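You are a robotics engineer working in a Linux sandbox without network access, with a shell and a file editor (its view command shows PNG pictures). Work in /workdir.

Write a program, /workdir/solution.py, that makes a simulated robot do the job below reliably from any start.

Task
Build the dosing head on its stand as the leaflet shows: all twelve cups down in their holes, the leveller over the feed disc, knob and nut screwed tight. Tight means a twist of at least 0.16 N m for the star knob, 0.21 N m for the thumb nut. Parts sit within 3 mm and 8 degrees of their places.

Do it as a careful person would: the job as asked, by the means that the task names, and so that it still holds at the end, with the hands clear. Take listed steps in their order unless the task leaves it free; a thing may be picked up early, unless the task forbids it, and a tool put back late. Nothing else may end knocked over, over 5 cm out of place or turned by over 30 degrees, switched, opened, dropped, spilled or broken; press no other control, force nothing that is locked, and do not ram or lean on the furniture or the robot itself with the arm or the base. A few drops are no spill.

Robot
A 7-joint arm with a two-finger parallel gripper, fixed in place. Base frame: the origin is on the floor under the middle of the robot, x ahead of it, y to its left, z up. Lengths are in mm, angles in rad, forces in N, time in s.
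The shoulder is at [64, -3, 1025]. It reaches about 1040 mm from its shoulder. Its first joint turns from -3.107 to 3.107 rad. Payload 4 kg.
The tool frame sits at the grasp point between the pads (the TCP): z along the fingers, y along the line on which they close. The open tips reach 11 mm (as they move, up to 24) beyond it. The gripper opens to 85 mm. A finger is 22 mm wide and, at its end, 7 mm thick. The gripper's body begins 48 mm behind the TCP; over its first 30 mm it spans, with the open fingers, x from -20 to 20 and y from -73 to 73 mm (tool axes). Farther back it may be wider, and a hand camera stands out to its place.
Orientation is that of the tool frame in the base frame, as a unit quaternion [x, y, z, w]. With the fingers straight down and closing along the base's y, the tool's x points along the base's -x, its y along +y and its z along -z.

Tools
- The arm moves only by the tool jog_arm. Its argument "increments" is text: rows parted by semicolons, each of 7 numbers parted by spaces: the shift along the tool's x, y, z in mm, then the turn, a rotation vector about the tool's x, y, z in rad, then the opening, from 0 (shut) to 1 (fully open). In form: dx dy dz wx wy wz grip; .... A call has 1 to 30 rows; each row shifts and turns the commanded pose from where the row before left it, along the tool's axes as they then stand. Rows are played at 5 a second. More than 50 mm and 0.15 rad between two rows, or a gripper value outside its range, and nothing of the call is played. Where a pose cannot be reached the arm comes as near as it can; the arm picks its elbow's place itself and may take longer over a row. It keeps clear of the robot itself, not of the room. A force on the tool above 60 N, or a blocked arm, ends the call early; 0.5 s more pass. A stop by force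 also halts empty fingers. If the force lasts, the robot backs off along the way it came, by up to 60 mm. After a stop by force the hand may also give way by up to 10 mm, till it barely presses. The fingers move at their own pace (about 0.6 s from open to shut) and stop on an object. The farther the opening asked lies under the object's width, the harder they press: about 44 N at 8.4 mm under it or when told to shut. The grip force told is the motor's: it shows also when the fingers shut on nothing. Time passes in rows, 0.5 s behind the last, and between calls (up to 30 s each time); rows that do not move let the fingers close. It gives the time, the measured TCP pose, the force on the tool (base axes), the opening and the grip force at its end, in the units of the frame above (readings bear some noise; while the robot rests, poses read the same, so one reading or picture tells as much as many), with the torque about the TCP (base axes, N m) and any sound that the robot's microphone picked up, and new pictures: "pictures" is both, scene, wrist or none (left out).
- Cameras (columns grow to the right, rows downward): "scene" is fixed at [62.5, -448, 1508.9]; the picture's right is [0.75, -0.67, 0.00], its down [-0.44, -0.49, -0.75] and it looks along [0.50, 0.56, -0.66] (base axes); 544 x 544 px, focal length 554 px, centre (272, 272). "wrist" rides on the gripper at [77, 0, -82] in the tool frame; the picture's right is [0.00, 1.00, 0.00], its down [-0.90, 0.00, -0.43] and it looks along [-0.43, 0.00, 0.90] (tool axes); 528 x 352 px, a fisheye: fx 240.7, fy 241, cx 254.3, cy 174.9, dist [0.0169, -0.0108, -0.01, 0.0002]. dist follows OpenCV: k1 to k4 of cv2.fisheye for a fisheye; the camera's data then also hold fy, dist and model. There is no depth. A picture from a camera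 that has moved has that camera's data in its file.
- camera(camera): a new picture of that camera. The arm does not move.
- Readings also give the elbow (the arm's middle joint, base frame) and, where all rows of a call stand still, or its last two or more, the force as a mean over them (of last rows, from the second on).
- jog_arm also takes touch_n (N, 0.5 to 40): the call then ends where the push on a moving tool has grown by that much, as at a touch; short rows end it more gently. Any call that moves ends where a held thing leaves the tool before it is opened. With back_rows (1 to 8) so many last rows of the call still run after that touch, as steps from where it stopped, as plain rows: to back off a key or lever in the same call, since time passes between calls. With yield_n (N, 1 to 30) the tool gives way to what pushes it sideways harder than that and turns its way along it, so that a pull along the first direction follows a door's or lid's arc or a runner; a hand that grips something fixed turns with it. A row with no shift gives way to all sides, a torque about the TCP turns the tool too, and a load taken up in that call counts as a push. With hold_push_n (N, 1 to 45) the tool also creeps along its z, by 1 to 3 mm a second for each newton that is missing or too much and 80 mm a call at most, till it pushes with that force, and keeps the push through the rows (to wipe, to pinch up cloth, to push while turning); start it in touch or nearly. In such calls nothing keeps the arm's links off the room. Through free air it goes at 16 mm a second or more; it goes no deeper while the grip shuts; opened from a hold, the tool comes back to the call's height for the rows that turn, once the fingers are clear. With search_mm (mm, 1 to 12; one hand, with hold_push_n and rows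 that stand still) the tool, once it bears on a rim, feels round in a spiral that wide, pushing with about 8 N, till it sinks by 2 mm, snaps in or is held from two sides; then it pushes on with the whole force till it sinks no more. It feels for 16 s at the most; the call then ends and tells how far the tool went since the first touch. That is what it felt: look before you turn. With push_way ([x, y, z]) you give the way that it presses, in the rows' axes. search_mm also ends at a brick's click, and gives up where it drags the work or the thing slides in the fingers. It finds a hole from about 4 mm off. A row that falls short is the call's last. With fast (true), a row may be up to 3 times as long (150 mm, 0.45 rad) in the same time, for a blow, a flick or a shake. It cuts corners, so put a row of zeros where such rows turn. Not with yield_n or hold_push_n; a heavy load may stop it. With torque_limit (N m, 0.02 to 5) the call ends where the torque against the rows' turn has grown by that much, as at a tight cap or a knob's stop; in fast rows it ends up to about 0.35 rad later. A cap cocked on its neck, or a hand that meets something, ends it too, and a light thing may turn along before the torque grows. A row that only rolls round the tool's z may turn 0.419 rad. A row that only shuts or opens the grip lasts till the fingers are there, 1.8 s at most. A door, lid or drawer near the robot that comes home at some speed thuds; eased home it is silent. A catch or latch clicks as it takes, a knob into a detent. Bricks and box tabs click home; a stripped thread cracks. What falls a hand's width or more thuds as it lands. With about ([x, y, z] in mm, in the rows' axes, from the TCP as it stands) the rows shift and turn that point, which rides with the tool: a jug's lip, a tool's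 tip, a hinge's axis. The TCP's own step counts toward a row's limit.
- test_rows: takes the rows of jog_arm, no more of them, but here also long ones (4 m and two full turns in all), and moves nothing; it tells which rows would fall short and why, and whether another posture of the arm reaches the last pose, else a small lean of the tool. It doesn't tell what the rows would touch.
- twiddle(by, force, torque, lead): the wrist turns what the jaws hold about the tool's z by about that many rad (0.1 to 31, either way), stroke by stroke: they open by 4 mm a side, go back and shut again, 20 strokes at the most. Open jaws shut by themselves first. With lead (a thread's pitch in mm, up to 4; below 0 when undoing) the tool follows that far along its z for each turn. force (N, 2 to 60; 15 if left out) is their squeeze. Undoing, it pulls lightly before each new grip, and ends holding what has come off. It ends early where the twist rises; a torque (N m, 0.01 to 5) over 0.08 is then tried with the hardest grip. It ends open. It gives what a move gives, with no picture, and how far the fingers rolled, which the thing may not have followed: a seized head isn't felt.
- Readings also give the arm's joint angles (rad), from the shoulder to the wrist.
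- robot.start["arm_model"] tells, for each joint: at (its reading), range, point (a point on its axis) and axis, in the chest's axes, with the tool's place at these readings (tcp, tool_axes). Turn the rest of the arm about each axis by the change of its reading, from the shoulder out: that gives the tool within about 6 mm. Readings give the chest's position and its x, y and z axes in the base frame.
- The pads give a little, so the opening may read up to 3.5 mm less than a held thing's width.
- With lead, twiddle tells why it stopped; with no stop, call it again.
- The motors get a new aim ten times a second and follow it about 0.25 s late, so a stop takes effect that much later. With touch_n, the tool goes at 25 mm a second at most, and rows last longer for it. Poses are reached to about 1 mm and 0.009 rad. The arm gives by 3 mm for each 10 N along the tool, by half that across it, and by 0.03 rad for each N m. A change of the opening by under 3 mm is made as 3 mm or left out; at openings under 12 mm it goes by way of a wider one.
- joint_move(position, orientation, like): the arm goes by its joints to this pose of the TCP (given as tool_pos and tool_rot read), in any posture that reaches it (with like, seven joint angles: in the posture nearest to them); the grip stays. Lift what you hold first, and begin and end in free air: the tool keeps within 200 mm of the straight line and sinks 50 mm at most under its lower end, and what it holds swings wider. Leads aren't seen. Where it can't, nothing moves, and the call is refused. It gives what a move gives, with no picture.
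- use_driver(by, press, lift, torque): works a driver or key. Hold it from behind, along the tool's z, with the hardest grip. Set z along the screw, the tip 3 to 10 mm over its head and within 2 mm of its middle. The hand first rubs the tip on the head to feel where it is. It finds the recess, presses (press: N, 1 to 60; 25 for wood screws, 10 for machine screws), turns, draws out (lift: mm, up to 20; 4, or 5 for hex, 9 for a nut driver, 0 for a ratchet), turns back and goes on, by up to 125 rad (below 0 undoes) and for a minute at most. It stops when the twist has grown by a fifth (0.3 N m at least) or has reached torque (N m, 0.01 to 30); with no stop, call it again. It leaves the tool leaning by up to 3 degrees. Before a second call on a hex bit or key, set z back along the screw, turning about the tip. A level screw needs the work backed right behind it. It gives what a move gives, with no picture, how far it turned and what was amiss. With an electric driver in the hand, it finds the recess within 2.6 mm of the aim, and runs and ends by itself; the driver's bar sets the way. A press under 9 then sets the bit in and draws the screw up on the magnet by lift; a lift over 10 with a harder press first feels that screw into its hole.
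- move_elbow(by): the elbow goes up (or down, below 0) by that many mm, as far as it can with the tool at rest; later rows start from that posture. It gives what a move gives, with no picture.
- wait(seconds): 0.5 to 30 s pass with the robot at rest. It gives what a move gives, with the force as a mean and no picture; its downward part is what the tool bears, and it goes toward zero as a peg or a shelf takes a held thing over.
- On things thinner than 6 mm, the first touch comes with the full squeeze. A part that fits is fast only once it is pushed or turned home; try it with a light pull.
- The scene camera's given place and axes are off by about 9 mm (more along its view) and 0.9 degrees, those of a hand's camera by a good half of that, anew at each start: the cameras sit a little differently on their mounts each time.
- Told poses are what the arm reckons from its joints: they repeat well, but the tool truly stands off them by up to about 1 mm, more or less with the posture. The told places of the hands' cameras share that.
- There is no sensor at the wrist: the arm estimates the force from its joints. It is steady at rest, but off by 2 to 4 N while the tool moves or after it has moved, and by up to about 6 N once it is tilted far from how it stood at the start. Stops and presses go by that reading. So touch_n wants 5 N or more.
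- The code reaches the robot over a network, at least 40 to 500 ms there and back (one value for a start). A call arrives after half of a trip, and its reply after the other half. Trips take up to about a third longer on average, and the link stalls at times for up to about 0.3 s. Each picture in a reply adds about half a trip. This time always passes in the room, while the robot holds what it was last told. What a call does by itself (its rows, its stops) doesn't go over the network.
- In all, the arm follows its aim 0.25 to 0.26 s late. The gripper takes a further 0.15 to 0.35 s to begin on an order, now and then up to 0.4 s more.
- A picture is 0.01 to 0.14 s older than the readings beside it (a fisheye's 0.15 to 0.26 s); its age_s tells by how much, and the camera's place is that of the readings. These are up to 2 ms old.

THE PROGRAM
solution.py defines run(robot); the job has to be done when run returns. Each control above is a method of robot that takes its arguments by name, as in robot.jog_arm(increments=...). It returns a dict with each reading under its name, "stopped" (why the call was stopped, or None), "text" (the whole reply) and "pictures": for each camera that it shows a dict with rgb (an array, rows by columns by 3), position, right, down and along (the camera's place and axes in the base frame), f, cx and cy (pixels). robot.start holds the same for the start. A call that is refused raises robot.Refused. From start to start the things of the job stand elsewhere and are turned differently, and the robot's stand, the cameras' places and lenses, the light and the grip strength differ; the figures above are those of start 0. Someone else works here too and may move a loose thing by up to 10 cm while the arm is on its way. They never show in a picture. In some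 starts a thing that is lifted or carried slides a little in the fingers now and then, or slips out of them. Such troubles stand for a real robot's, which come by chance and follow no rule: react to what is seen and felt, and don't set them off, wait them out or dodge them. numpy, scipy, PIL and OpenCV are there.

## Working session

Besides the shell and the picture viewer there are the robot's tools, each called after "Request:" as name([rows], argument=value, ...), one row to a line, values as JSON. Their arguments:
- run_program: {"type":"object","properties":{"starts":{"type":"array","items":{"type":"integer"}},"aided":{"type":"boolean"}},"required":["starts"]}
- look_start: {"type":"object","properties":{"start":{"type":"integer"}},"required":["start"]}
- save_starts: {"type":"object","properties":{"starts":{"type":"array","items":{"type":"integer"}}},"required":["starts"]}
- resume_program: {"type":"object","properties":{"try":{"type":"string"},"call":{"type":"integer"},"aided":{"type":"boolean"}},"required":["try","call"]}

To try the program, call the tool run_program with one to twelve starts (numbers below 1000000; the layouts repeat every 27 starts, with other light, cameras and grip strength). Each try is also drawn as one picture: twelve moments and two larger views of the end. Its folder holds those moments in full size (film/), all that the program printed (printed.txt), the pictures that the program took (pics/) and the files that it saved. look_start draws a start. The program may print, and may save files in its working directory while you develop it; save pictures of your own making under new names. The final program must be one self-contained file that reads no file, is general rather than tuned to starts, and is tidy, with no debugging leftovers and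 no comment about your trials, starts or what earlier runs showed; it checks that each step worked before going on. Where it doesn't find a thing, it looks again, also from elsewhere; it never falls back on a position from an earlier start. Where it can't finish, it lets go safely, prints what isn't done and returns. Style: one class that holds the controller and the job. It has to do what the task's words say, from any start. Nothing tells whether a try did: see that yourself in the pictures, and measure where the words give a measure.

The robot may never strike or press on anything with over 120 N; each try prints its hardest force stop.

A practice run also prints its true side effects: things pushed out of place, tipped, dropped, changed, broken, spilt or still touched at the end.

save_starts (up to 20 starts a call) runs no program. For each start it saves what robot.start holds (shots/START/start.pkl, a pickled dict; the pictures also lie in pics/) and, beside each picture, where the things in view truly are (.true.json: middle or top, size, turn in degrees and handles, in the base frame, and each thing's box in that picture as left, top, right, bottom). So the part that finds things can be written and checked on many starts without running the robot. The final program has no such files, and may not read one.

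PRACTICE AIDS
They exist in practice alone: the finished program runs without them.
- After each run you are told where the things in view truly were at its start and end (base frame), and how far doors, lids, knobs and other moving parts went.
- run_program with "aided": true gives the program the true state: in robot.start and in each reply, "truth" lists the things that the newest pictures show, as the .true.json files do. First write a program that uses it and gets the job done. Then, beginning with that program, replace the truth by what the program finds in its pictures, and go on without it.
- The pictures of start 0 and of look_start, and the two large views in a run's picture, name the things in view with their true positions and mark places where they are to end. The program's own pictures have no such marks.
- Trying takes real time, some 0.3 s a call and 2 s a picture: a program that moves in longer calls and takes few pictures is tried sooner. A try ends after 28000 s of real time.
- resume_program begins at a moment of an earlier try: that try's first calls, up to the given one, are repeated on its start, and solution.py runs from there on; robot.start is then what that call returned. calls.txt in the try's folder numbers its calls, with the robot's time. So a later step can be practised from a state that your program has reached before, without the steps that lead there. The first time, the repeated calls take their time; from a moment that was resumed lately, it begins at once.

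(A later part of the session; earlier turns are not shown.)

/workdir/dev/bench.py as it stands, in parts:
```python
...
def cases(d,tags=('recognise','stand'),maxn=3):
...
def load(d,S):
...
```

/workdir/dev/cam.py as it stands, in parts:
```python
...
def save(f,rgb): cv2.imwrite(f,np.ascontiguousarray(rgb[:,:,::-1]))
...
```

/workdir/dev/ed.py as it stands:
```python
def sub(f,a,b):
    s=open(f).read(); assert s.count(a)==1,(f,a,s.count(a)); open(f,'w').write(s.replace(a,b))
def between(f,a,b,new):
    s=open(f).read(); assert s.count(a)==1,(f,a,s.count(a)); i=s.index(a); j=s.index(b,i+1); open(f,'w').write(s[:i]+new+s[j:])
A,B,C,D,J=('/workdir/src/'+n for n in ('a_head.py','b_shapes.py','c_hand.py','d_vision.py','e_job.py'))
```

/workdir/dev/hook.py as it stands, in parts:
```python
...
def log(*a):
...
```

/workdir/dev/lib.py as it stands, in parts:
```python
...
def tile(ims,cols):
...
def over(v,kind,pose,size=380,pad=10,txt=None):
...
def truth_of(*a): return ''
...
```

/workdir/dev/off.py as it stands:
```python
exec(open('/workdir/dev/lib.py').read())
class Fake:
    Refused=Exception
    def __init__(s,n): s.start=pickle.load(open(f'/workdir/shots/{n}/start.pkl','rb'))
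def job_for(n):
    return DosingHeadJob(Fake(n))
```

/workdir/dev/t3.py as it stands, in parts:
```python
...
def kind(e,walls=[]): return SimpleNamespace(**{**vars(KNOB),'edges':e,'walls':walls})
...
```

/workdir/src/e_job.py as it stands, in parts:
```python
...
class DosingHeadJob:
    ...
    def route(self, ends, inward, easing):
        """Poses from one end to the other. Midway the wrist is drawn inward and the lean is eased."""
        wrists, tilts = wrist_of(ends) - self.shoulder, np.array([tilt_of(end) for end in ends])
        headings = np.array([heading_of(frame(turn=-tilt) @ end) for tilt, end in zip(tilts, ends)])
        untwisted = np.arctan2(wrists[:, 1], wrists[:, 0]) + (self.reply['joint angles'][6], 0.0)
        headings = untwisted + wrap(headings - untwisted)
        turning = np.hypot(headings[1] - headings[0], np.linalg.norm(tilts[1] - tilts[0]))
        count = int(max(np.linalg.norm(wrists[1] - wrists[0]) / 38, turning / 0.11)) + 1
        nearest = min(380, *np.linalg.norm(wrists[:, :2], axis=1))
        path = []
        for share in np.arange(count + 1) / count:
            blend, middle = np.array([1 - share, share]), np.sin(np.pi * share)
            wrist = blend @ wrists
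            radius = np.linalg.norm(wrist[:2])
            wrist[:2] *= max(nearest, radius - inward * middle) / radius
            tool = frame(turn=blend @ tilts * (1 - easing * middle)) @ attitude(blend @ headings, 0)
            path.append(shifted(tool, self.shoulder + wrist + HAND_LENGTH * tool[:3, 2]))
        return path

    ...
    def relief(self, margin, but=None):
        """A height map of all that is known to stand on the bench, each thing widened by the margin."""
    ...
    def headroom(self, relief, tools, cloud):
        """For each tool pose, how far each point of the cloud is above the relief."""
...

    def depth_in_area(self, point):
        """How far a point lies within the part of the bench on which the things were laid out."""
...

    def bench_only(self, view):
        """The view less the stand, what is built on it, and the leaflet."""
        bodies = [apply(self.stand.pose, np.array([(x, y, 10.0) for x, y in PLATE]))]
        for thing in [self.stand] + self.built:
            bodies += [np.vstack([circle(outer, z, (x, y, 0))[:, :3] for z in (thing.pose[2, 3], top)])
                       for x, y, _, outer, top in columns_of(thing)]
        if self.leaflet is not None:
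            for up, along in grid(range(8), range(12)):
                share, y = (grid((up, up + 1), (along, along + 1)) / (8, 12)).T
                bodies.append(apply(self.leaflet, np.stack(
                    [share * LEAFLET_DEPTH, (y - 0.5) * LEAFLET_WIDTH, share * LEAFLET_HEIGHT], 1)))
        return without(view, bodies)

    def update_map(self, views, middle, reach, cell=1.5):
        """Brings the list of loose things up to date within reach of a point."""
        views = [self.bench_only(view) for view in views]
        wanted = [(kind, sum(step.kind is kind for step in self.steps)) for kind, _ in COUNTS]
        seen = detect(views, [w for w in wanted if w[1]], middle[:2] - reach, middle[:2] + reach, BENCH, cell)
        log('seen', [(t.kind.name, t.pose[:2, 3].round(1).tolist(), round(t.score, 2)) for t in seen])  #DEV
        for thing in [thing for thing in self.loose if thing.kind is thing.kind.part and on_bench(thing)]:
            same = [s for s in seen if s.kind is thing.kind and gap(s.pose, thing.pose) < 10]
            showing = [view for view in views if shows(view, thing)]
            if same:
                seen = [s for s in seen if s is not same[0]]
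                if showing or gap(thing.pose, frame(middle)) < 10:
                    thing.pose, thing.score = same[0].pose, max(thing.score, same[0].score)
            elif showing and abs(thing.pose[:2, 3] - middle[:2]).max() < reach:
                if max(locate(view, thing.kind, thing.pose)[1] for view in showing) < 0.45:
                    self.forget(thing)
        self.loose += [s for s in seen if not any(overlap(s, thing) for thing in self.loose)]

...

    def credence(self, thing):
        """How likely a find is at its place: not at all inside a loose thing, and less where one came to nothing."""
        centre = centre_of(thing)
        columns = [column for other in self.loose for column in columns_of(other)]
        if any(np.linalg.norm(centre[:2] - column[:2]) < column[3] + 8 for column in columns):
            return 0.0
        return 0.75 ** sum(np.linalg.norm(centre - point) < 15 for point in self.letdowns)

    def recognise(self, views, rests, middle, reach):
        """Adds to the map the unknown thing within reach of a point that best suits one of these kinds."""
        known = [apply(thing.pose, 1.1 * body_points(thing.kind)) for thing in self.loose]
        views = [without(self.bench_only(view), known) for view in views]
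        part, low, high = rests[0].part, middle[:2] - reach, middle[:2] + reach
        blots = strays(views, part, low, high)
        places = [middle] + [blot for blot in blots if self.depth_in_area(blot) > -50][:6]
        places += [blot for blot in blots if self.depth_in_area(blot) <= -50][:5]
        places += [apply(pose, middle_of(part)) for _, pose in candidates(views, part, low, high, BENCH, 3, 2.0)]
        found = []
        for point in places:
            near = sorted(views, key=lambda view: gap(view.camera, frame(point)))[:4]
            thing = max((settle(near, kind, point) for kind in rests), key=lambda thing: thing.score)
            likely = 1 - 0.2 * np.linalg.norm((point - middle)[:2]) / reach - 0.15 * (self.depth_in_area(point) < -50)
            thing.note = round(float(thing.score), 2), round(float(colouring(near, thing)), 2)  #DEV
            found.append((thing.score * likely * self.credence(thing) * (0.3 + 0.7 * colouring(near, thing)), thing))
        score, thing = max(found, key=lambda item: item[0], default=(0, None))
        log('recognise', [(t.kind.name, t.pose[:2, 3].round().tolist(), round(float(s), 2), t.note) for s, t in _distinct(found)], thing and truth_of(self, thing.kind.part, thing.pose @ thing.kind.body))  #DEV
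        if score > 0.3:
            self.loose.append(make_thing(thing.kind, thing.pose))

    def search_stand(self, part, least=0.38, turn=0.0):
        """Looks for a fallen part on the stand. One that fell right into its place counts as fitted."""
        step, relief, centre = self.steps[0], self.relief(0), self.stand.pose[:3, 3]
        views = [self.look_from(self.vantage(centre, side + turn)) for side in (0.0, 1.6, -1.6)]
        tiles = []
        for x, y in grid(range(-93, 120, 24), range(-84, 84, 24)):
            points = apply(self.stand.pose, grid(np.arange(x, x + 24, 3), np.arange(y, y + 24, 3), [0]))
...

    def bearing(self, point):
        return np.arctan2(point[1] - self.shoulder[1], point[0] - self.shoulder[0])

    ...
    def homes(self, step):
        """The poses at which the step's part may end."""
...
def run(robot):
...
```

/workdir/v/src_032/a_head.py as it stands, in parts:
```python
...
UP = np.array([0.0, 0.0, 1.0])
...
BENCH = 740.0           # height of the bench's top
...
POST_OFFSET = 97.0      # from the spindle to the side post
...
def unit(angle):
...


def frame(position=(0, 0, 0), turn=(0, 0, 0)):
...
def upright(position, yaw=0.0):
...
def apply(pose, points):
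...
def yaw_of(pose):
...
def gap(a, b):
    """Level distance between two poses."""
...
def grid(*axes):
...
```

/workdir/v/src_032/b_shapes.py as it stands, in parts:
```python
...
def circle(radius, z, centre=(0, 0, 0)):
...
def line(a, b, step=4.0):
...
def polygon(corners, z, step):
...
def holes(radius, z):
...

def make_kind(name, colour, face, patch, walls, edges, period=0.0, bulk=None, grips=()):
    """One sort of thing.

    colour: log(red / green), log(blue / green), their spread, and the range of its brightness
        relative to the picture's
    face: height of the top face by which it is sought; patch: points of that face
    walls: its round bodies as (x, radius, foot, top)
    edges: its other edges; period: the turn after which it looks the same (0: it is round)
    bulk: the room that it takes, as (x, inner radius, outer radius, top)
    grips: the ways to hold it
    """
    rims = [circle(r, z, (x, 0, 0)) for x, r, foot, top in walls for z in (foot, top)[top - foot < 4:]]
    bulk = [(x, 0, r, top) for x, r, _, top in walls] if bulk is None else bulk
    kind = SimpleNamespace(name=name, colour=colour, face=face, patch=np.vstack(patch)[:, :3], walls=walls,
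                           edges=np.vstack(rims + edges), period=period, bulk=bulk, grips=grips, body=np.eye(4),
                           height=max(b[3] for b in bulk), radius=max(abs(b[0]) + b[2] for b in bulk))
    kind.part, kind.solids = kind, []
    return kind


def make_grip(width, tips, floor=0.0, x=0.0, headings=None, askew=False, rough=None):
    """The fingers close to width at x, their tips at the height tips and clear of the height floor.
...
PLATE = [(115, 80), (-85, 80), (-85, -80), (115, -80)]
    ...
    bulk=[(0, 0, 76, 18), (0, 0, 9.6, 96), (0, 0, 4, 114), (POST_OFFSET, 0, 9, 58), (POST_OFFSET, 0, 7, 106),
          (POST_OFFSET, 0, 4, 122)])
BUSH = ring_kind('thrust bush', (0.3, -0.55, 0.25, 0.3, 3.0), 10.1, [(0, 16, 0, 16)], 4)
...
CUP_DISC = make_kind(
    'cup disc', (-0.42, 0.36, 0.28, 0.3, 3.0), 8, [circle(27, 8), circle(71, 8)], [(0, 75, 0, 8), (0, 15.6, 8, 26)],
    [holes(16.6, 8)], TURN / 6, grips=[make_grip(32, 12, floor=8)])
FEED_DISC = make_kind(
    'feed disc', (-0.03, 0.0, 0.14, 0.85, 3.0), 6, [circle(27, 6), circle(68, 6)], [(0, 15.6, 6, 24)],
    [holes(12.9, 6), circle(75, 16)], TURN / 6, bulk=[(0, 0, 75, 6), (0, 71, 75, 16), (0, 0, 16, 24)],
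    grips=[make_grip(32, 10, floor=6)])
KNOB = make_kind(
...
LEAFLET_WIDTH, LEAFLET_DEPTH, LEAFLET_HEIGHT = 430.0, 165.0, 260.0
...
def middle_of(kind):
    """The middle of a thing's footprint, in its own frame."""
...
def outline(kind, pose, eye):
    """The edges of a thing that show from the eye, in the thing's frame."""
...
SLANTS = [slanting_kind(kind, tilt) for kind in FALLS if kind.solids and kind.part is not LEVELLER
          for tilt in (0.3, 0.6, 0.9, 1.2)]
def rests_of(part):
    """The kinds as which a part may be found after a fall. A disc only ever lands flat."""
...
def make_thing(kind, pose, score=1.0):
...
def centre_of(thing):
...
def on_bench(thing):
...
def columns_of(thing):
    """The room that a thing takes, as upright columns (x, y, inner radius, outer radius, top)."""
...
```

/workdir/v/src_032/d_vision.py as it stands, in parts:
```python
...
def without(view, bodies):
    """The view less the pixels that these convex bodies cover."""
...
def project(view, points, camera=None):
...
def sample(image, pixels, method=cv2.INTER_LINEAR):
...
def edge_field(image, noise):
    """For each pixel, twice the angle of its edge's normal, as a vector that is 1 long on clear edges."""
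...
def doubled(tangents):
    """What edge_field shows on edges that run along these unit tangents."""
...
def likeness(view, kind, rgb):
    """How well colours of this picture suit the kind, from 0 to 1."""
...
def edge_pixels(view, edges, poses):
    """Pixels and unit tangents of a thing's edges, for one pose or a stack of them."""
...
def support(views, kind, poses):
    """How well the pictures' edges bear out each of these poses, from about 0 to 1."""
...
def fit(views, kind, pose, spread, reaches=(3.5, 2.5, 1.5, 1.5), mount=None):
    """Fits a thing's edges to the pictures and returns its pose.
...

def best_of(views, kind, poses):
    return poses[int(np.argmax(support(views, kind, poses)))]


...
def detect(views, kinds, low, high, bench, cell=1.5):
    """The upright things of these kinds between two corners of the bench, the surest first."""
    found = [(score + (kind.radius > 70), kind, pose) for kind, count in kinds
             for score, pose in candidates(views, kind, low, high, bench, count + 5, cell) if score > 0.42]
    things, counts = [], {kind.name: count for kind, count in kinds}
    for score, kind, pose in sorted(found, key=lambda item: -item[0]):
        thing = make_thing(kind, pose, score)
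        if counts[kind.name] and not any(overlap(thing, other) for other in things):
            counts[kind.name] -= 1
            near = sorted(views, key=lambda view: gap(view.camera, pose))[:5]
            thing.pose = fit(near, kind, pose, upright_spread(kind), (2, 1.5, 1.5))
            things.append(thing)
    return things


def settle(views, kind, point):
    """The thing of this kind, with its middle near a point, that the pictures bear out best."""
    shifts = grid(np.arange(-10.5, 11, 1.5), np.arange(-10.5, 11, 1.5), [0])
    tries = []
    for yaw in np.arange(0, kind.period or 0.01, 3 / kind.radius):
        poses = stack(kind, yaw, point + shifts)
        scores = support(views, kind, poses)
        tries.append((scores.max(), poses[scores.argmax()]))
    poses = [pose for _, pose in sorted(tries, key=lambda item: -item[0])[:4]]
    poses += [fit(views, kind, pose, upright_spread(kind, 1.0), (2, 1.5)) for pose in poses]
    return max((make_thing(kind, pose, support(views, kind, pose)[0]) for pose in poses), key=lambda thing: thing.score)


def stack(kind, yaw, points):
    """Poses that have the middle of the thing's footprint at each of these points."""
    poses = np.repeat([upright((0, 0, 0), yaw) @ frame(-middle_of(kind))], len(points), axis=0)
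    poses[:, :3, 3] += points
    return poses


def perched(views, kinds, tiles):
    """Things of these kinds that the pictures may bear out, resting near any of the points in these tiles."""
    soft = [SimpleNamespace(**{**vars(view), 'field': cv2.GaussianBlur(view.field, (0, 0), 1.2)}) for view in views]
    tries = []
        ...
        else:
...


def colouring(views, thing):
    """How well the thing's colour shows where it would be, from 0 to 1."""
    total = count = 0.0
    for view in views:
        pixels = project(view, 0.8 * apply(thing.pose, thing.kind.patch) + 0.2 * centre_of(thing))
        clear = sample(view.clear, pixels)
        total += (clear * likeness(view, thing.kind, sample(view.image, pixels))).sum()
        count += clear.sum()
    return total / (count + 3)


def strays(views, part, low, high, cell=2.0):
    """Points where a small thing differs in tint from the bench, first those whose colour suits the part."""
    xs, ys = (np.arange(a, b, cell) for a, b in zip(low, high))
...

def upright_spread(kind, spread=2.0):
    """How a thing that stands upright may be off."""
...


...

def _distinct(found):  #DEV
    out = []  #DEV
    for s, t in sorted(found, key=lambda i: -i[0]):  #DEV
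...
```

View /tmp/a.png

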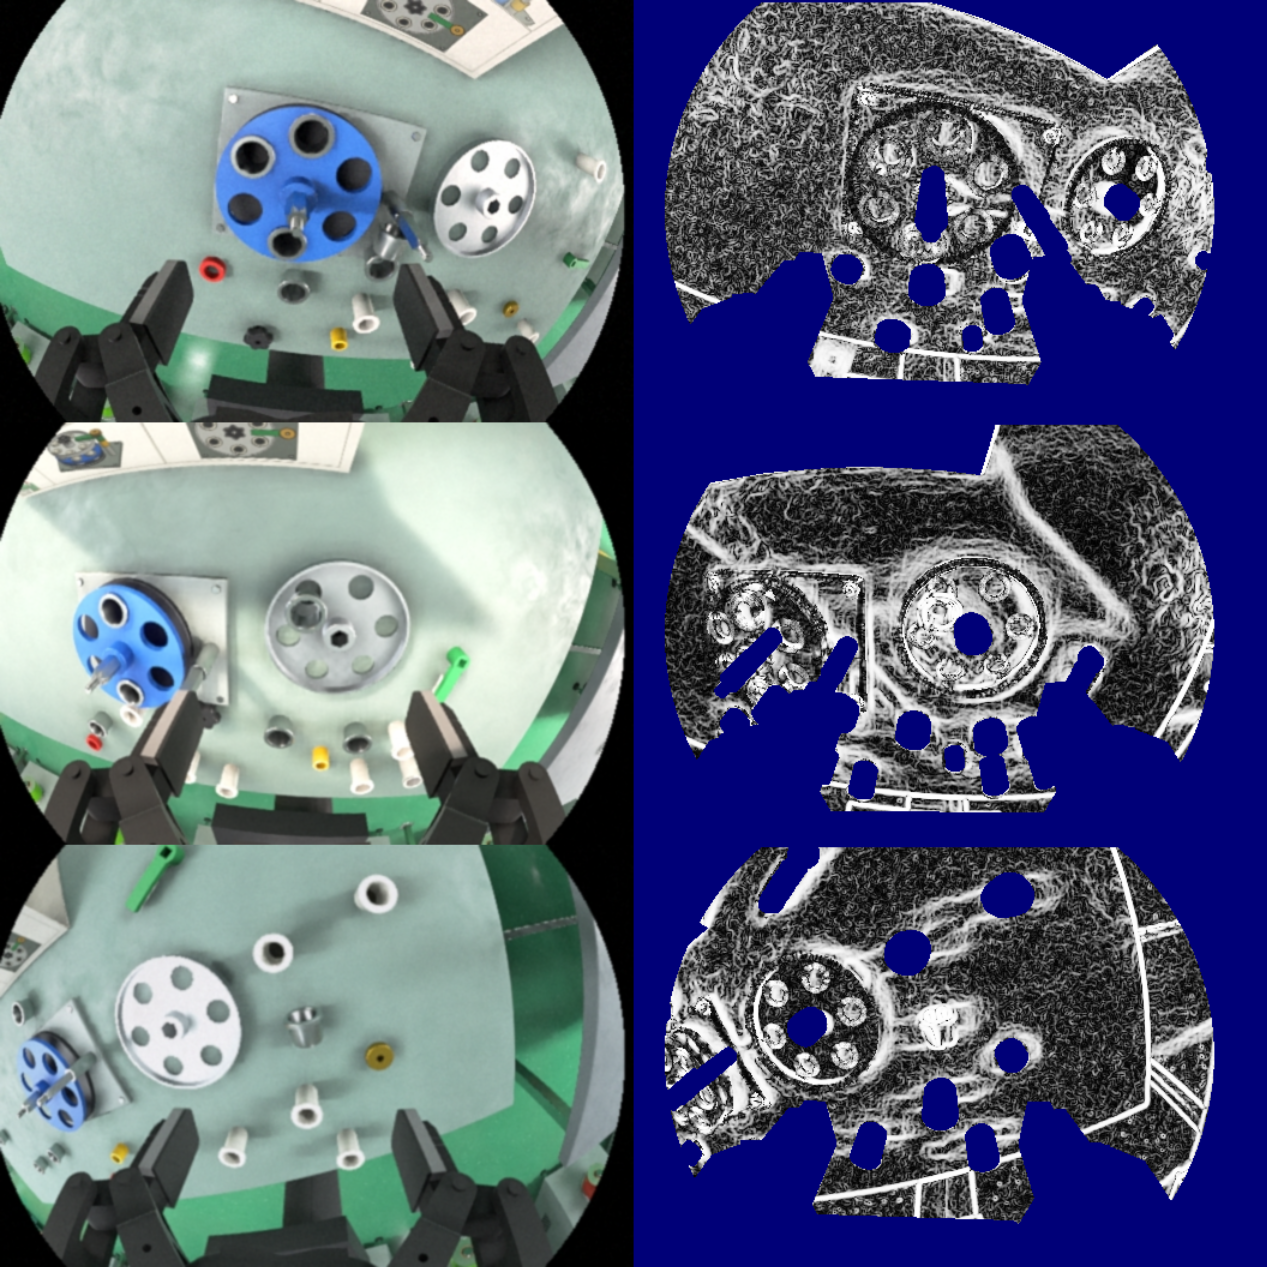

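```bash
cd /workdir && cat > /tmp/u.py <<'E'
exec(open('/workdir/dev/bench.py').read())
def leaf(self):
    bodies=[]
    if self.leaflet is not None:
        for up, along in grid(range(8), range(12)):
            share, y = (grid((up, up + 1), (along, along + 1)) / (8, 12)).T
            bodies.append(apply(self.leaflet, np.stack([share * LEAFLET_DEPTH-3, (y - 0.5) * LEAFLET_WIDTH, share * LEAFLET_HEIGHT], 1)))
    return bodies
def crisp(image,mode):
    if mode==0: return edge_field(image,3.0)
    if mode==1: return edge_field(image,7.0)
    if mode==2: return edge_field(image-cv2.GaussianBlur(image,(0,0),2.5),3.0)
    gx,gy=(cv2.Sobel(image,cv2.CV_32F,*o,scale=1/8) for o in ((1,0),(0,1)))
    mag=np.sqrt((gx*gx+gy*gy).sum(-1)); f=edge_field(image,1.0)
    a=np.arctan2(f[...,1],f[...,0])/2; r,c=np.indices(mag.shape); px=np.dstack([c,r]); n=np.dstack([np.cos(a),np.sin(a)])
    side=(sample(mag,px+2*n)+sample(mag,px-2*n))/2
    ridge=np.maximum(0,mag-side); k={3:1.5,4:3.0,5:0.8}[mode]
    return (f*(ridge**2/(ridge**2+k*k))[...,None]).astype(np.float32)
EXTRA={'stand':polygon(PLATE,0,6.0),'feed disc':np.vstack([circle(71,6),circle(72,16),circle(75,0),holes(12.9,0)]),'cup disc':holes(16.6,0)}
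def unexplained(self,view,mode=0):
    things=[self.stand]+self.built+self.loose
    known=np.zeros_like(view.field); bodies=leaf(self)
    for thing in things:
        e=outline(thing.kind,thing.pose,view.camera[:3,3])
        if thing.kind.name in EXTRA: e=np.vstack([EXTRA[thing.kind.name],e])
        pixels,tangents=edge_pixels(view,e,thing.pose)
        for a,b,mark in zip(np.round(pixels-3*tangents).astype(int),np.round(pixels+3*tangents).astype(int),doubled(tangents)):
            cv2.line(known,a,b,mark,4)
    for thing in [self.stand]+self.loose:
        bodies+=[np.vstack([circle(outer+2,z,(x,y,0))[:,:3] for z in (thing.pose[2,3],top)]) for x,y,_,outer,top in columns_of(thing) if outer<40]
    view=without(view,bodies); f=crisp(view.image,mode)
    view.field=f-np.maximum(0,(f*known).sum(-1,keepdims=True))*known
    return view
E
cat > /tmp/a.py <<'E'
exec(open('/tmp/u.py').read())
ims=[]
for d,pics in (('runs/032_start31',(103,)),('runs/032_start25',(61,)),('runs/032_start40',(39,))):
    for S in cases(d):
        if S['pic'] in pics:
            job,vs,part,T=load(d,S)
            for m in (2,3):
                u=unexplained(job,vs[0],m); e=np.linalg.norm(u.field,axis=2)*255
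                ims+=[np.dstack([e*u.clear,e*u.clear,np.where(u.clear>0,e,120)])]
save('/tmp/a.png',cv2.resize(tile(ims,2),None,fx=1.2,fy=1.2))
import cProfile
tiles=[grid(range(0,24,3),range(0,24,3),[740])+(590+24*i,-220,0) for i in range(5)]
cProfile.run('perched(vs,rests_of(part),tiles)','/tmp/prof')
import pstats; pstats.Stats('/tmp/prof').sort_stats('cumtime').print_stats(14)
E
python3 /tmp/a.py | cut -c1-130 | tail -22
```

```text
         778882 function calls in 1.630 seconds

   Ordered by: cumulative time
   List reduced from 157 to 14 due to restriction <14>

   ncalls  tottime  percall  cumtime  percall filename:lineno(function)
        1    0.000    0.000    1.630    1.630 {built-in method builtins.exec}
        1    0.000    0.000    1.630    1.630 <string>:1(<module>)
        1    0.003    0.003    1.630    1.630 <string>:736(perched)
       60    0.028    0.000    0.770    0.013 <string>:572(fit)
      215    0.012    0.000    0.634    0.003 <string>:536(support)
      720    0.069    0.000    0.494    0.001 <string>:554(match_edges)
     8163    0.304    0.000    0.400    0.000 <string>:486(project)
     1365    0.074    0.000    0.399    0.000 <string>:527(edge_pixels)
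     1365    0.008    0.000    0.382    0.000 <string>:234(outline)
     1227    0.050    0.000    0.320    0.000 <string>:220(silhouette)
     1656    0.016    0.000    0.204    0.000 <string>:583(errors)
      620    0.002    0.000    0.171    0.000 <string>:189(middle_of)
      155    0.004    0.000    0.166    0.001 <string>:759(colouring)
      620    0.003    0.000    0.161    0.000 <string>:184(body_points)
```

View /tmp/a.png

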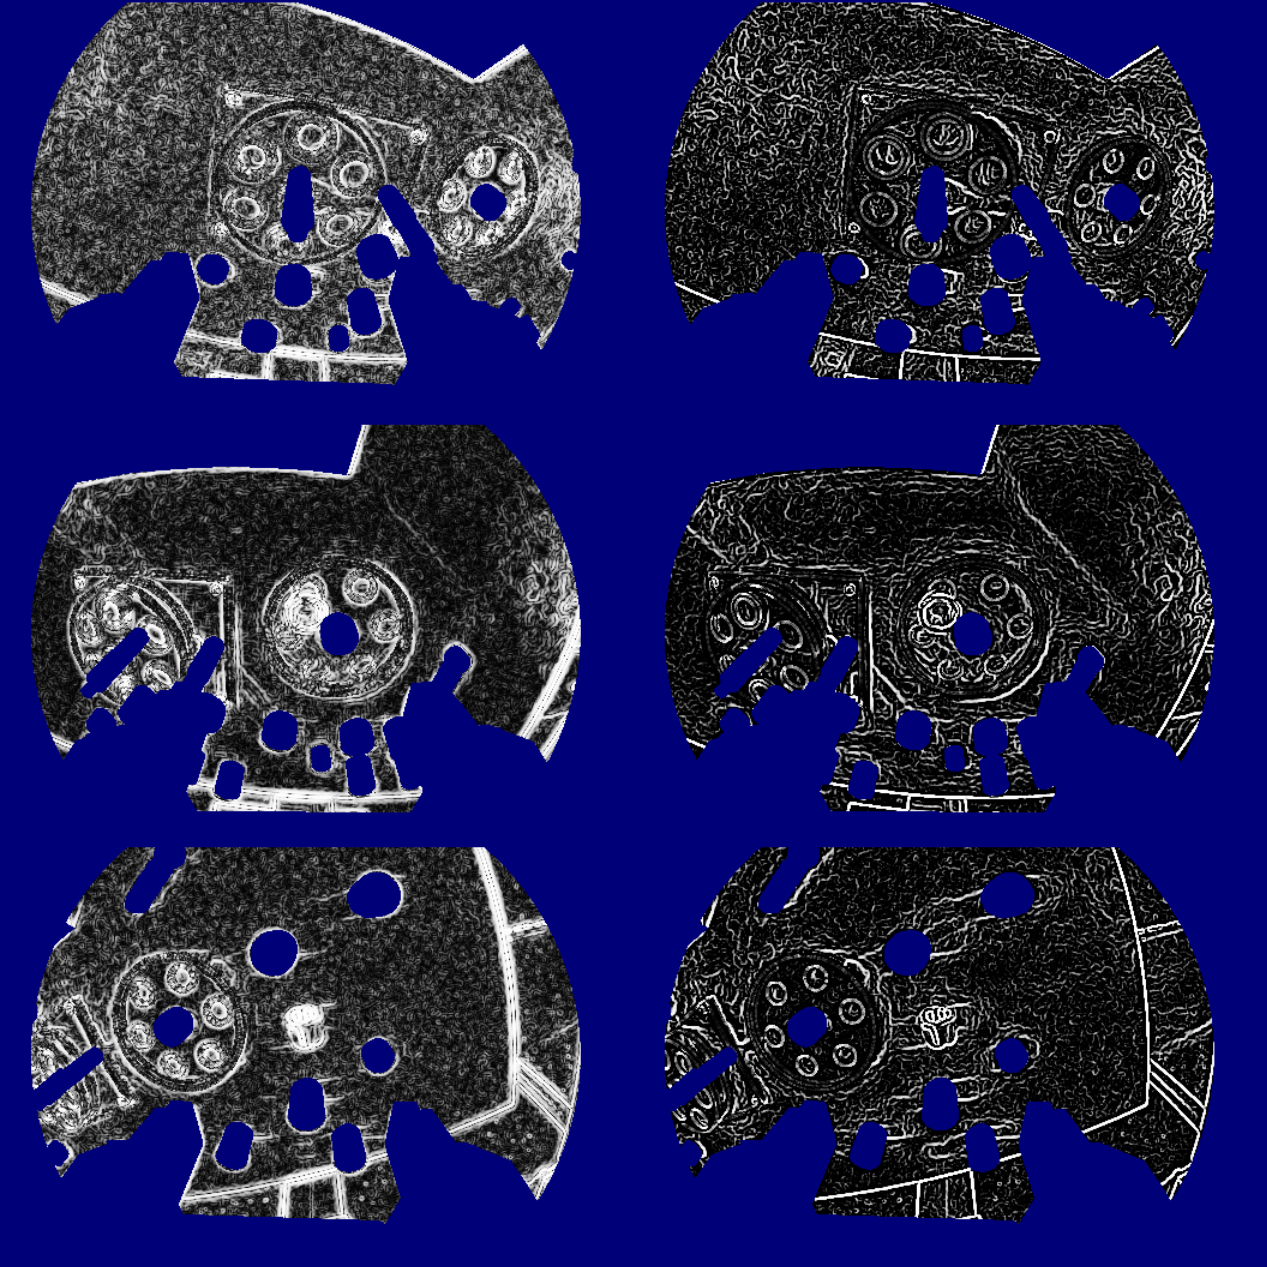

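```bash
cd /workdir && cat > /tmp/e.py <<'E'
exec(open('/workdir/dev/ed.py').read())
# shapes
sub(B,"def make_kind(name, colour, face, patch, walls, edges, period=0.0, bulk=None, grips=()):","def make_kind(name, colour, face, patch, walls, edges, period=0.0, bulk=None, grips=(), faint=()):")
sub(B,"""    grips: the ways to hold it
""","""    grips: the ways to hold it; faint: further edges, too unsteady to measure by
""")
sub(B,"    kind.part, kind.solids = kind, []\n","    kind.part, kind.solids, kind.faint = kind, [], faint\n")
sub(B,"""          (POST_OFFSET, 0, 4, 122)])""","""          (POST_OFFSET, 0, 4, 122)], faint=[polygon(PLATE, 0, 6.0)])""")
sub(B,"grips=[make_grip(32, 12, floor=8)])","grips=[make_grip(32, 12, floor=8)], faint=[holes(16.6, 0)])")
sub(B,"grips=[make_grip(32, 10, floor=6)])","grips=[make_grip(32, 10, floor=6)], faint=[holes(12.9, 0), circle(71, 6), circle(71, 16), circle(75, 0)])")
# vision
between(D,"def settle(views, kind, point):","def stack(",'''def unexplained(view, things):
    """The view with only those edges in its field that are too sharp for shadows and belong to none of the things."""
    field = edge_field(view.image, 1.0)
    slope = np.sqrt(sum(cv2.Sobel(view.image, -1, *order, scale=1 / 8) ** 2 for order in ((1, 0), (0, 1))).sum(-1))
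    pixels, normals = np.dstack(np.indices(slope.shape)[::-1]), unit(np.arctan2(field[..., 1], field[..., 0]) / 2)
    crest = np.maximum(0, slope - sum(sample(slope, pixels + side * normals[..., :2]) for side in (-SIDE, SIDE)) / 2)
    field *= (crest ** 2 / (crest ** 2 + CREST ** 2))[..., None]
    for thing in things:
        for edges in [outline(thing.kind, thing.pose, view.camera[:3, 3]), *thing.kind.faint]:
            known = np.zeros_like(field)
            pixels, tangents = edge_pixels(view, edges, thing.pose)
            ends = np.round([pixels - 4 * tangents, pixels + 4 * tangents]).astype(int)
            for start, end, mark in zip(*ends, doubled(tangents)):
                cv2.line(known, start, end, mark, THICK)
            field[(field * known).sum(-1) > 0.3 * np.linalg.norm(field, axis=-1)] = 0
    return SimpleNamespace(**{**vars(view), 'field': 1.3 * cv2.GaussianBlur(field, (0, 0), 0.7)})


SIDE, CREST, THICK = 2, 1.5, 4  #DEV


def liveliness(views, part, points):
    """How much there is to see round each point, in edges and in the part's colour, going by all views of it."""
    total, count = np.zeros(len(points)), np.zeros(len(points))
    for view in views:
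        edges = np.linalg.norm(view.field, axis=-1) * view.clear
        layers = cv2.GaussianBlur(np.dstack([edges, likeness(view, part, view.image) * view.clear, view.clear]), (0, 0), 7)
        edges, colour, clear = sample(layers, project(view, points)).T
        weight = clear * (np.linalg.norm((points - view.camera[:3, 3])[:, :2], axis=1) < 330)
        total += weight * np.sqrt(edges * (0.2 * clear + colour)) / (clear + 0.05)
        count += weight
    return total / (count + 0.2)


''')
between(D,"def perched(views, kinds, tiles):","def colouring(",'''def resting(views, kinds, tiles):
    """Things of these kinds that the pictures may bear out, resting near any of the points in these tiles."""
    soft = [SimpleNamespace(**{**vars(view), 'field': cv2.GaussianBlur(view.field, (0, 0), 1.2)}) for view in views]
    tries = []
    for kind, tile in itertools.product(kinds, tiles):
        raised = tile[tile[:, 2] > BENCH + 1]
        if 0.2 < kind.body[2, 2] < 0.9:     # so steep a slant needs a hole in a disc
            points = np.vstack([tile[tile[:, 2] > BENCH + 30] - UP * depth for depth in (1, 6, 11, 16)])
        else:
            points = np.vstack([raised - UP if 0.9 < kind.body[2, 2] < 0.99 else tile, raised + 3 * UP])
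        for yaw in np.arange(0, kind.period or 0.01, 7 / kind.radius) if len(points) else ():
            poses = stack(kind, yaw, points)
            scores = support(nearest(soft, poses[0], 3), kind, poses)
            tries.append(make_thing(kind, poses[scores.argmax()], scores.max()))
    tries = sorted(tries, key=lambda thing: -thing.score)[:600]
    things = sorted(tries, key=lambda thing: -thing.score * colouring(views, thing))[:80]
    for thing in things:
        kind, near, free = thing.kind, nearest(views, thing.pose, 3), 0.3 if on_bench(thing) else 1.0
        middle = middle_of(kind) + UP * kind.height / 2
        pose = fit(near, kind, thing.pose, [2, 2, 1.5 * free, 0.1 * free, 0.1 * free, 0.1 * bool(kind.period)])
        thing.note = round(float(thing.score), 2), round(float(np.arccos(min(pose[2, 2], 1))), 2), float(support(near, thing.kind, pose)[0].round(2))  #DEV
        thing.pose = upright(apply(pose, middle), yaw_of(pose)) @ frame(-middle)
        thing.score = support(near, kind, pose)[0] * pose[2, 2] ** 2 * colouring(views, thing)
        if thing.pose[2, 3] < BENCH + 3:
            thing.pose[2, 3] = BENCH
    return things


''')
between(D,"def colouring(views, thing):","def upright_spread(",'''def colouring(views, thing):
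    """How well the thing's colour shows where it would be, from 0.3 to 1."""
    total = count = 0.0
    points = 0.8 * apply(thing.pose, thing.kind.patch) + 0.2 * centre_of(thing)
    for view in nearest(views, thing.pose, 3):
        pixels = project(view, points)
        clear = sample(view.clear, pixels)
        total += (clear * likeness(view, thing.kind, sample(view.image, pixels))).sum()
        count += clear.sum()
    return 0.3 + 0.7 * total / (count + 3)


''')
sub(D,"""            near = sorted(views, key=lambda view: gap(view.camera, pose))[:5]
            thing.pose = fit(near, kind, pose, upright_spread(kind), (2, 1.5, 1.5))
""","""            thing.pose = fit(nearest(views, pose, 5), kind, pose, upright_spread(kind), (2, 1.5, 1.5))
""")
sub(D,"def best_of(views","""def nearest(views, pose, count):
    return sorted(views, key=lambda view: gap(view.camera, pose))[:count]


def best_of(views""")
sub(J,"""        nearest = min(380, *np.linalg.norm(wrists[:, :2], axis=1))""","""        innermost = min(380, *np.linalg.norm(wrists[:, :2], axis=1))""")
sub(J,"max(nearest, radius - inward * middle)","max(innermost, radius - inward * middle)")
# job
between(J,"    def bench_only(self, view):","    def update_map(",'''    def screened(self, view, things, widest=100):
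        """The view less the leaflet and less these things, as far as they are not wider than this radius."""
        bodies = [np.vstack([circle(outer + 1.5, z, (x, y, 0))[:, :3] for z in (thing.pose[2, 3], top)])
                  for thing in things for x, y, _, outer, top in columns_of(thing) if outer < widest]
        if self.leaflet is not None:
            for up, along in grid(range(8), range(12)):
                share, y = (grid((up, up + 1), (along, along + 1)) / (8, 12)).T
                bodies.append(apply(self.leaflet, np.stack(
                    [share * LEAFLET_DEPTH - 2, (y - 0.5) * LEAFLET_WIDTH, share * LEAFLET_HEIGHT], 1)))
        return without(view, bodies)

''')
sub(J,"        views = [self.bench_only(view) for view in views]\n","""        plate = apply(self.stand.pose, polygon(PLATE, 10, 20.0)[:, :3])
        views = [without(self.screened(view, [self.stand] + self.built), [plate]) for view in views]
""")
between(J,"    def credence(self, thing):","    def bearing(",'''    def credence(self, thing):
        """How likely a find is at its place: not at all inside another thing, and less where one came to nothing."""
        centre = centre_of(thing)
        columns = [column for other in self.loose + [self.stand] for column in columns_of(other) if column[3] < 40]
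        if any(np.linalg.norm(centre[:2] - column[:2]) < column[3] + 6 for column in columns):
            return 0.0
        letdowns = sum(np.linalg.norm(centre - point) < 15 for point in self.letdowns)
        return 0.75 ** letdowns * (1 - 0.15 * (self.depth_in_area(centre) < -50))

    def suspects(self, views, rests, middle, reach):
        """The unknown things of these kinds that may rest within reach of a point: one a place, the likeliest first."""
        part, step, small = rests[0].part, self.steps[0], [self.stand] + self.loose
        large = [thing for thing in small if thing.kind.radius > 70] + self.built
        views = [unexplained(self.screened(view, small, 40), large) for view in views]
        coarse, fine = np.arange(-reach, reach + 1, 24), np.arange(-10.5, 11, 3)
        tiles = middle + grid(coarse, coarse, [0])[:, None] + grid(fine, fine, [0])
        tiles[..., 2] -= self.headroom(self.relief(0), np.eye(4), tiles)
        centres = np.median(tiles, axis=1)
        order = np.argsort(-liveliness(views, part, centres + 14 * UP))
        zones = np.where(centres[:, 2] > BENCH + 1, 2, [self.depth_in_area(centre) > -50 for centre in centres])
        order = order[centres[order, 2] < BENCH + 100]
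        tiles = [tiles[i] for zone, count in enumerate((15, 25, 45)) for i in order[zones[order] == zone][:count]]
        things = resting(views, rests + [kind for kind in SLANTS if kind.part is part], tiles)
        for thing in things:
            thing.score *= self.credence(thing)
        shafts = [home[:3, 3] + grid([0], [0], range(step.entry - step.foot)) for home in self.homes(step)
                  if step.kind is part and gap(home, frame(middle)) < reach + 12]
        found = []
        for thing in sorted(things + resting(views, [part], shafts), key=lambda thing: -thing.score):
            if all(np.linalg.norm(centre_of(thing) - centre_of(other)) > 30 for other in found):
                found.append(thing)
        log('suspects', reach, [(t.kind.name, t.pose[:3, 3].round().tolist(), round(float(t.score), 2), t.note) for t in found[:3]], found and truth_of(self, part, found[0].pose @ found[0].kind.body))  #DEV
        return found

''')
s=open(D).read(); open(D,'w').write(s[:s.index("\ndef _distinct")]+"\n")
E
python3 /tmp/e.py
cat > dev/bsus.py <<'E'
exec(open('/workdir/dev/bench.py').read())
exec(sys.argv[1]); log=lambda *a: None
for d in sys.argv[2:]:
    d,*pics=d.split(':')
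    for S in cases('runs/'+d):
        if pics and str(S['pic']) not in pics: continue
        job,vs,part,T=load('runs/'+d,S); t=time.time()
        mid=S.get('middle',job.stand.pose[:3,3])
        F=job.suspects(vs,rests_of(part),mid,264)
        T=[t for t in T if t['centre'][2]>700]
        hit=[(i,f,t) for i,f in enumerate(F) for t in T if np.linalg.norm(centre_of(f)-t['centre'])<25]
        ph=[f for f in F if all(np.linalg.norm(centre_of(f)-t['centre'])>45 for t in T)]
        s='MISS' if T else 'none'
        if hit: i,f,tr=hit[0]; s='rank %d %.2f %s tilt %s/%d err %.0f'%(i,f.score,f.note,tr.get('tilt'),np.degrees(np.arccos(f.kind.body[2,2])),np.linalg.norm(centre_of(f)-tr['centre']))
        print(d[-2:],S['pic'],part.name[:6],s,'| phantom',ph and ('%.2f'%ph[0].score,ph[0].kind.name[:5],int(ph[0].pose[2,3])),'%.0fs'%(time.time()-t),flush=True)
E
(python3 dev/bsus.py "pass" 032_start40:32:39:62:87:94:133:151:158:183 032_start25:32:50:61:64:75:78:110:159:281 > /tmp/o1.txt 2>&1 &
python3 dev/bsus.py "pass" 032_start31:32:39:57:68:100:103:122:125:145:151:192 > /tmp/o2.txt 2>&1; wait); cat /tmp/o1.txt /tmp/o2.txt
```

```text
40 32 wide c rank 1 0.22 (0.18, 0.01, 0.23) tilt 82/0 err 4 | phantom ('0.30', 'toppl', 740) 21s
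40 39 wide c rank 0 0.25 (0.2, 0.0, 0.28) tilt 82/82 err 19 | phantom ('0.22', 'toppl', 740) 20s
40 62 wide c rank 0 0.44 (0.25, 0.0, 0.46) tilt 81/82 err 1 | phantom ('0.22', 'toppl', 740) 20s
40 87 wide c rank 0 0.39 (0.41, 0.04, 0.47) tilt 180/180 err 1 | phantom ('0.30', 'toppl', 740) 21s
40 94 wide c rank 0 0.47 (0.25, 0.01, 0.5) tilt 82/82 err 2 | phantom ('0.15', 'toppl', 740) 21s
40 133 wide c rank 0 0.27 (0.2, 0.0, 0.28) tilt 81/82 err 2 | phantom ('0.23', 'toppl', 740) 21s
40 151 wide c rank 0 0.37 (0.3, 0.0, 0.41) tilt 82/82 err 16 | phantom ('0.20', 'toppl', 740) 22s
40 158 wide c rank 0 0.31 (0.25, 0.0, 0.34) tilt 81/82 err 7 | phantom ('0.25', 'slant', 780) 33s
40 183 wide c rank 0 0.31 (0.2, 0.0, 0.34) tilt 82/82 err 8 | phantom ('0.28', 'slant', 775) 34s
25 32 wide c rank 0 0.62 (0.35, 0.01, 0.65) tilt 81/82 err 1 | phantom ('0.19', 'toppl', 740) 18s
25 50 wide c rank 0 0.72 (0.56, 0.03, 0.79) tilt 0/0 err 2 | phantom ('0.48', 'slant', 764) 19s
25 61 wide c rank 0 0.59 (0.39, 0.02, 0.62) tilt 0/0 err 1 | phantom ('0.32', 'slant', 768) 18s
25 64 wide c rank 0 0.30 (0.21, 0.04, 0.32) tilt 0/0 err 1 | phantom ('0.22', 'toppl', 740) 18s
25 75 wide c rank 0 0.44 (0.38, 0.0, 0.47) tilt 180/82 err 7 | phantom ('0.18', 'toppl', 740) 18s
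25 78 narrow none | phantom ('0.24', 'toppl', 740) 24s
25 110 wide c rank 0 0.28 (0.19, 0.03, 0.29) tilt 0/0 err 1 | phantom ('0.18', 'toppl', 740) 18s
25 159 wide c rank 0 0.48 (0.35, 0.04, 0.51) tilt 0/0 err 1 | phantom ('0.18', 'toppl', 740) 16s
25 281 wide c rank 0 0.26 (0.19, 0.03, 0.29) tilt 0/0 err 3 | phantom ('0.21', 'toppl', 740) 18s
31 32 wide c rank 0 0.32 (0.26, 0.0, 0.33) tilt 160/82 err 2 | phantom ('0.29', 'toppl', 740) 19s
31 39 wide c rank 0 0.45 (0.29, 0.01, 0.47) tilt 81/82 err 1 | phantom ('0.32', 'toppl', 740) 20s
31 57 wide c rank 0 0.64 (0.44, 0.03, 0.67) tilt 0/0 err 1 | phantom ('0.33', 'toppl', 740) 20s
31 68 wide c none | phantom ('0.42', 'toppl', 740) 23s
31 100 wide c rank 1 0.35 (0.19, 0.1, 0.39) tilt 90/82 err 3 | phantom ('0.40', 'toppl', 740) 20s
31 103 wide c rank 1 0.42 (0.26, 0.07, 0.46) tilt 90/82 err 1 | phantom ('0.50', 'slant', 755) 21s
31 122 wide c none | phantom ('0.22', 'toppl', 748) 34s
31 125 wide c none | phantom ('0.56', 'slant', 755) 20s
31 145 wide c none | phantom ('0.51', 'slant', 755) 21s
31 151 wide c none | phantom ('0.27', 'toppl', 749) 20s
31 192 wide c none | phantom ('0.42', 'uptur', 740) 28s
```

```bash
cd /workdir && cat > /tmp/a.py <<'E'
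exec(open('/workdir/dev/bench.py').read())
ims=[]
for d,pics in (('runs/032_start40',(39,133,151,183)),('runs/032_start25',(75,))):
    for S in cases(d):
        if S['pic'] in pics:
            job,vs,part,T=load(d,S); t=T[0]
            us=[unexplained(job.screened(v,[job.stand]+job.loose,40),[]) for v in vs]
            k=rests_of(part)[1 if 45<t['tilt']<135 else 2]
            pts=grid(np.arange(-3,3.1),np.arange(-3,3.1),[0])+(*t['centre'][:2],740)
            c=[best_of(us,k,stack(k,y,pts)) for y in np.arange(0,6.28,0.1)]; sc=np.array([support(us,k,p)[0] for p in c]); p=c[sc.argmax()]
            q=fit(us,k,p,[2,2,.4,.03,.03,.1])
            print(S['pic'],sc.max().round(2),support(us,k,q),[support([u],k,p)[0].round(2) for u in us],[support([u],k,p)[0].round(2) for u in vs],[round(gap(u.camera,p)) for u in us])
            ims+=[over(v,k,p,210,8) for v in vs]
            for u in us: u.image=np.dstack([np.linalg.norm(u.field,axis=2)*255]*3)
            ims+=[over(v,k,p,210,8) for v in us]
save('/tmp/a.png',tile(ims,6))
E
python3 /tmp/a.py
```

```text
39 0.31 [0.32] [np.float64(0.43), np.float64(0.25), np.float64(0.25)] [np.float64(0.5), np.float64(0.31), np.float64(0.29)] [96, 106, 98]
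133 0.3 [0.28] [np.float64(0.28), np.float64(0.16), np.float64(0.46)] [np.float64(0.54), np.float64(0.33), np.float64(0.57)] [98, 115, 88]
151 0.38 [0.37] [np.float64(0.45), np.float64(0.28), np.float64(0.38)] [np.float64(0.59), np.float64(0.46), np.float64(0.44)] [69, 108, 196]
183 0.38 [0.38] [np.float64(0.41), np.float64(0.3), np.float64(0.41)] [np.float64(0.48), np.float64(0.4), np.float64(0.44)] [62, 26, 15]
75 0.54 [0.54] [np.float64(0.63), np.float64(0.46), np.float64(0.56)] [np.float64(0.68), np.float64(0.6), np.float64(0.62)] [170, 99, 139]
```

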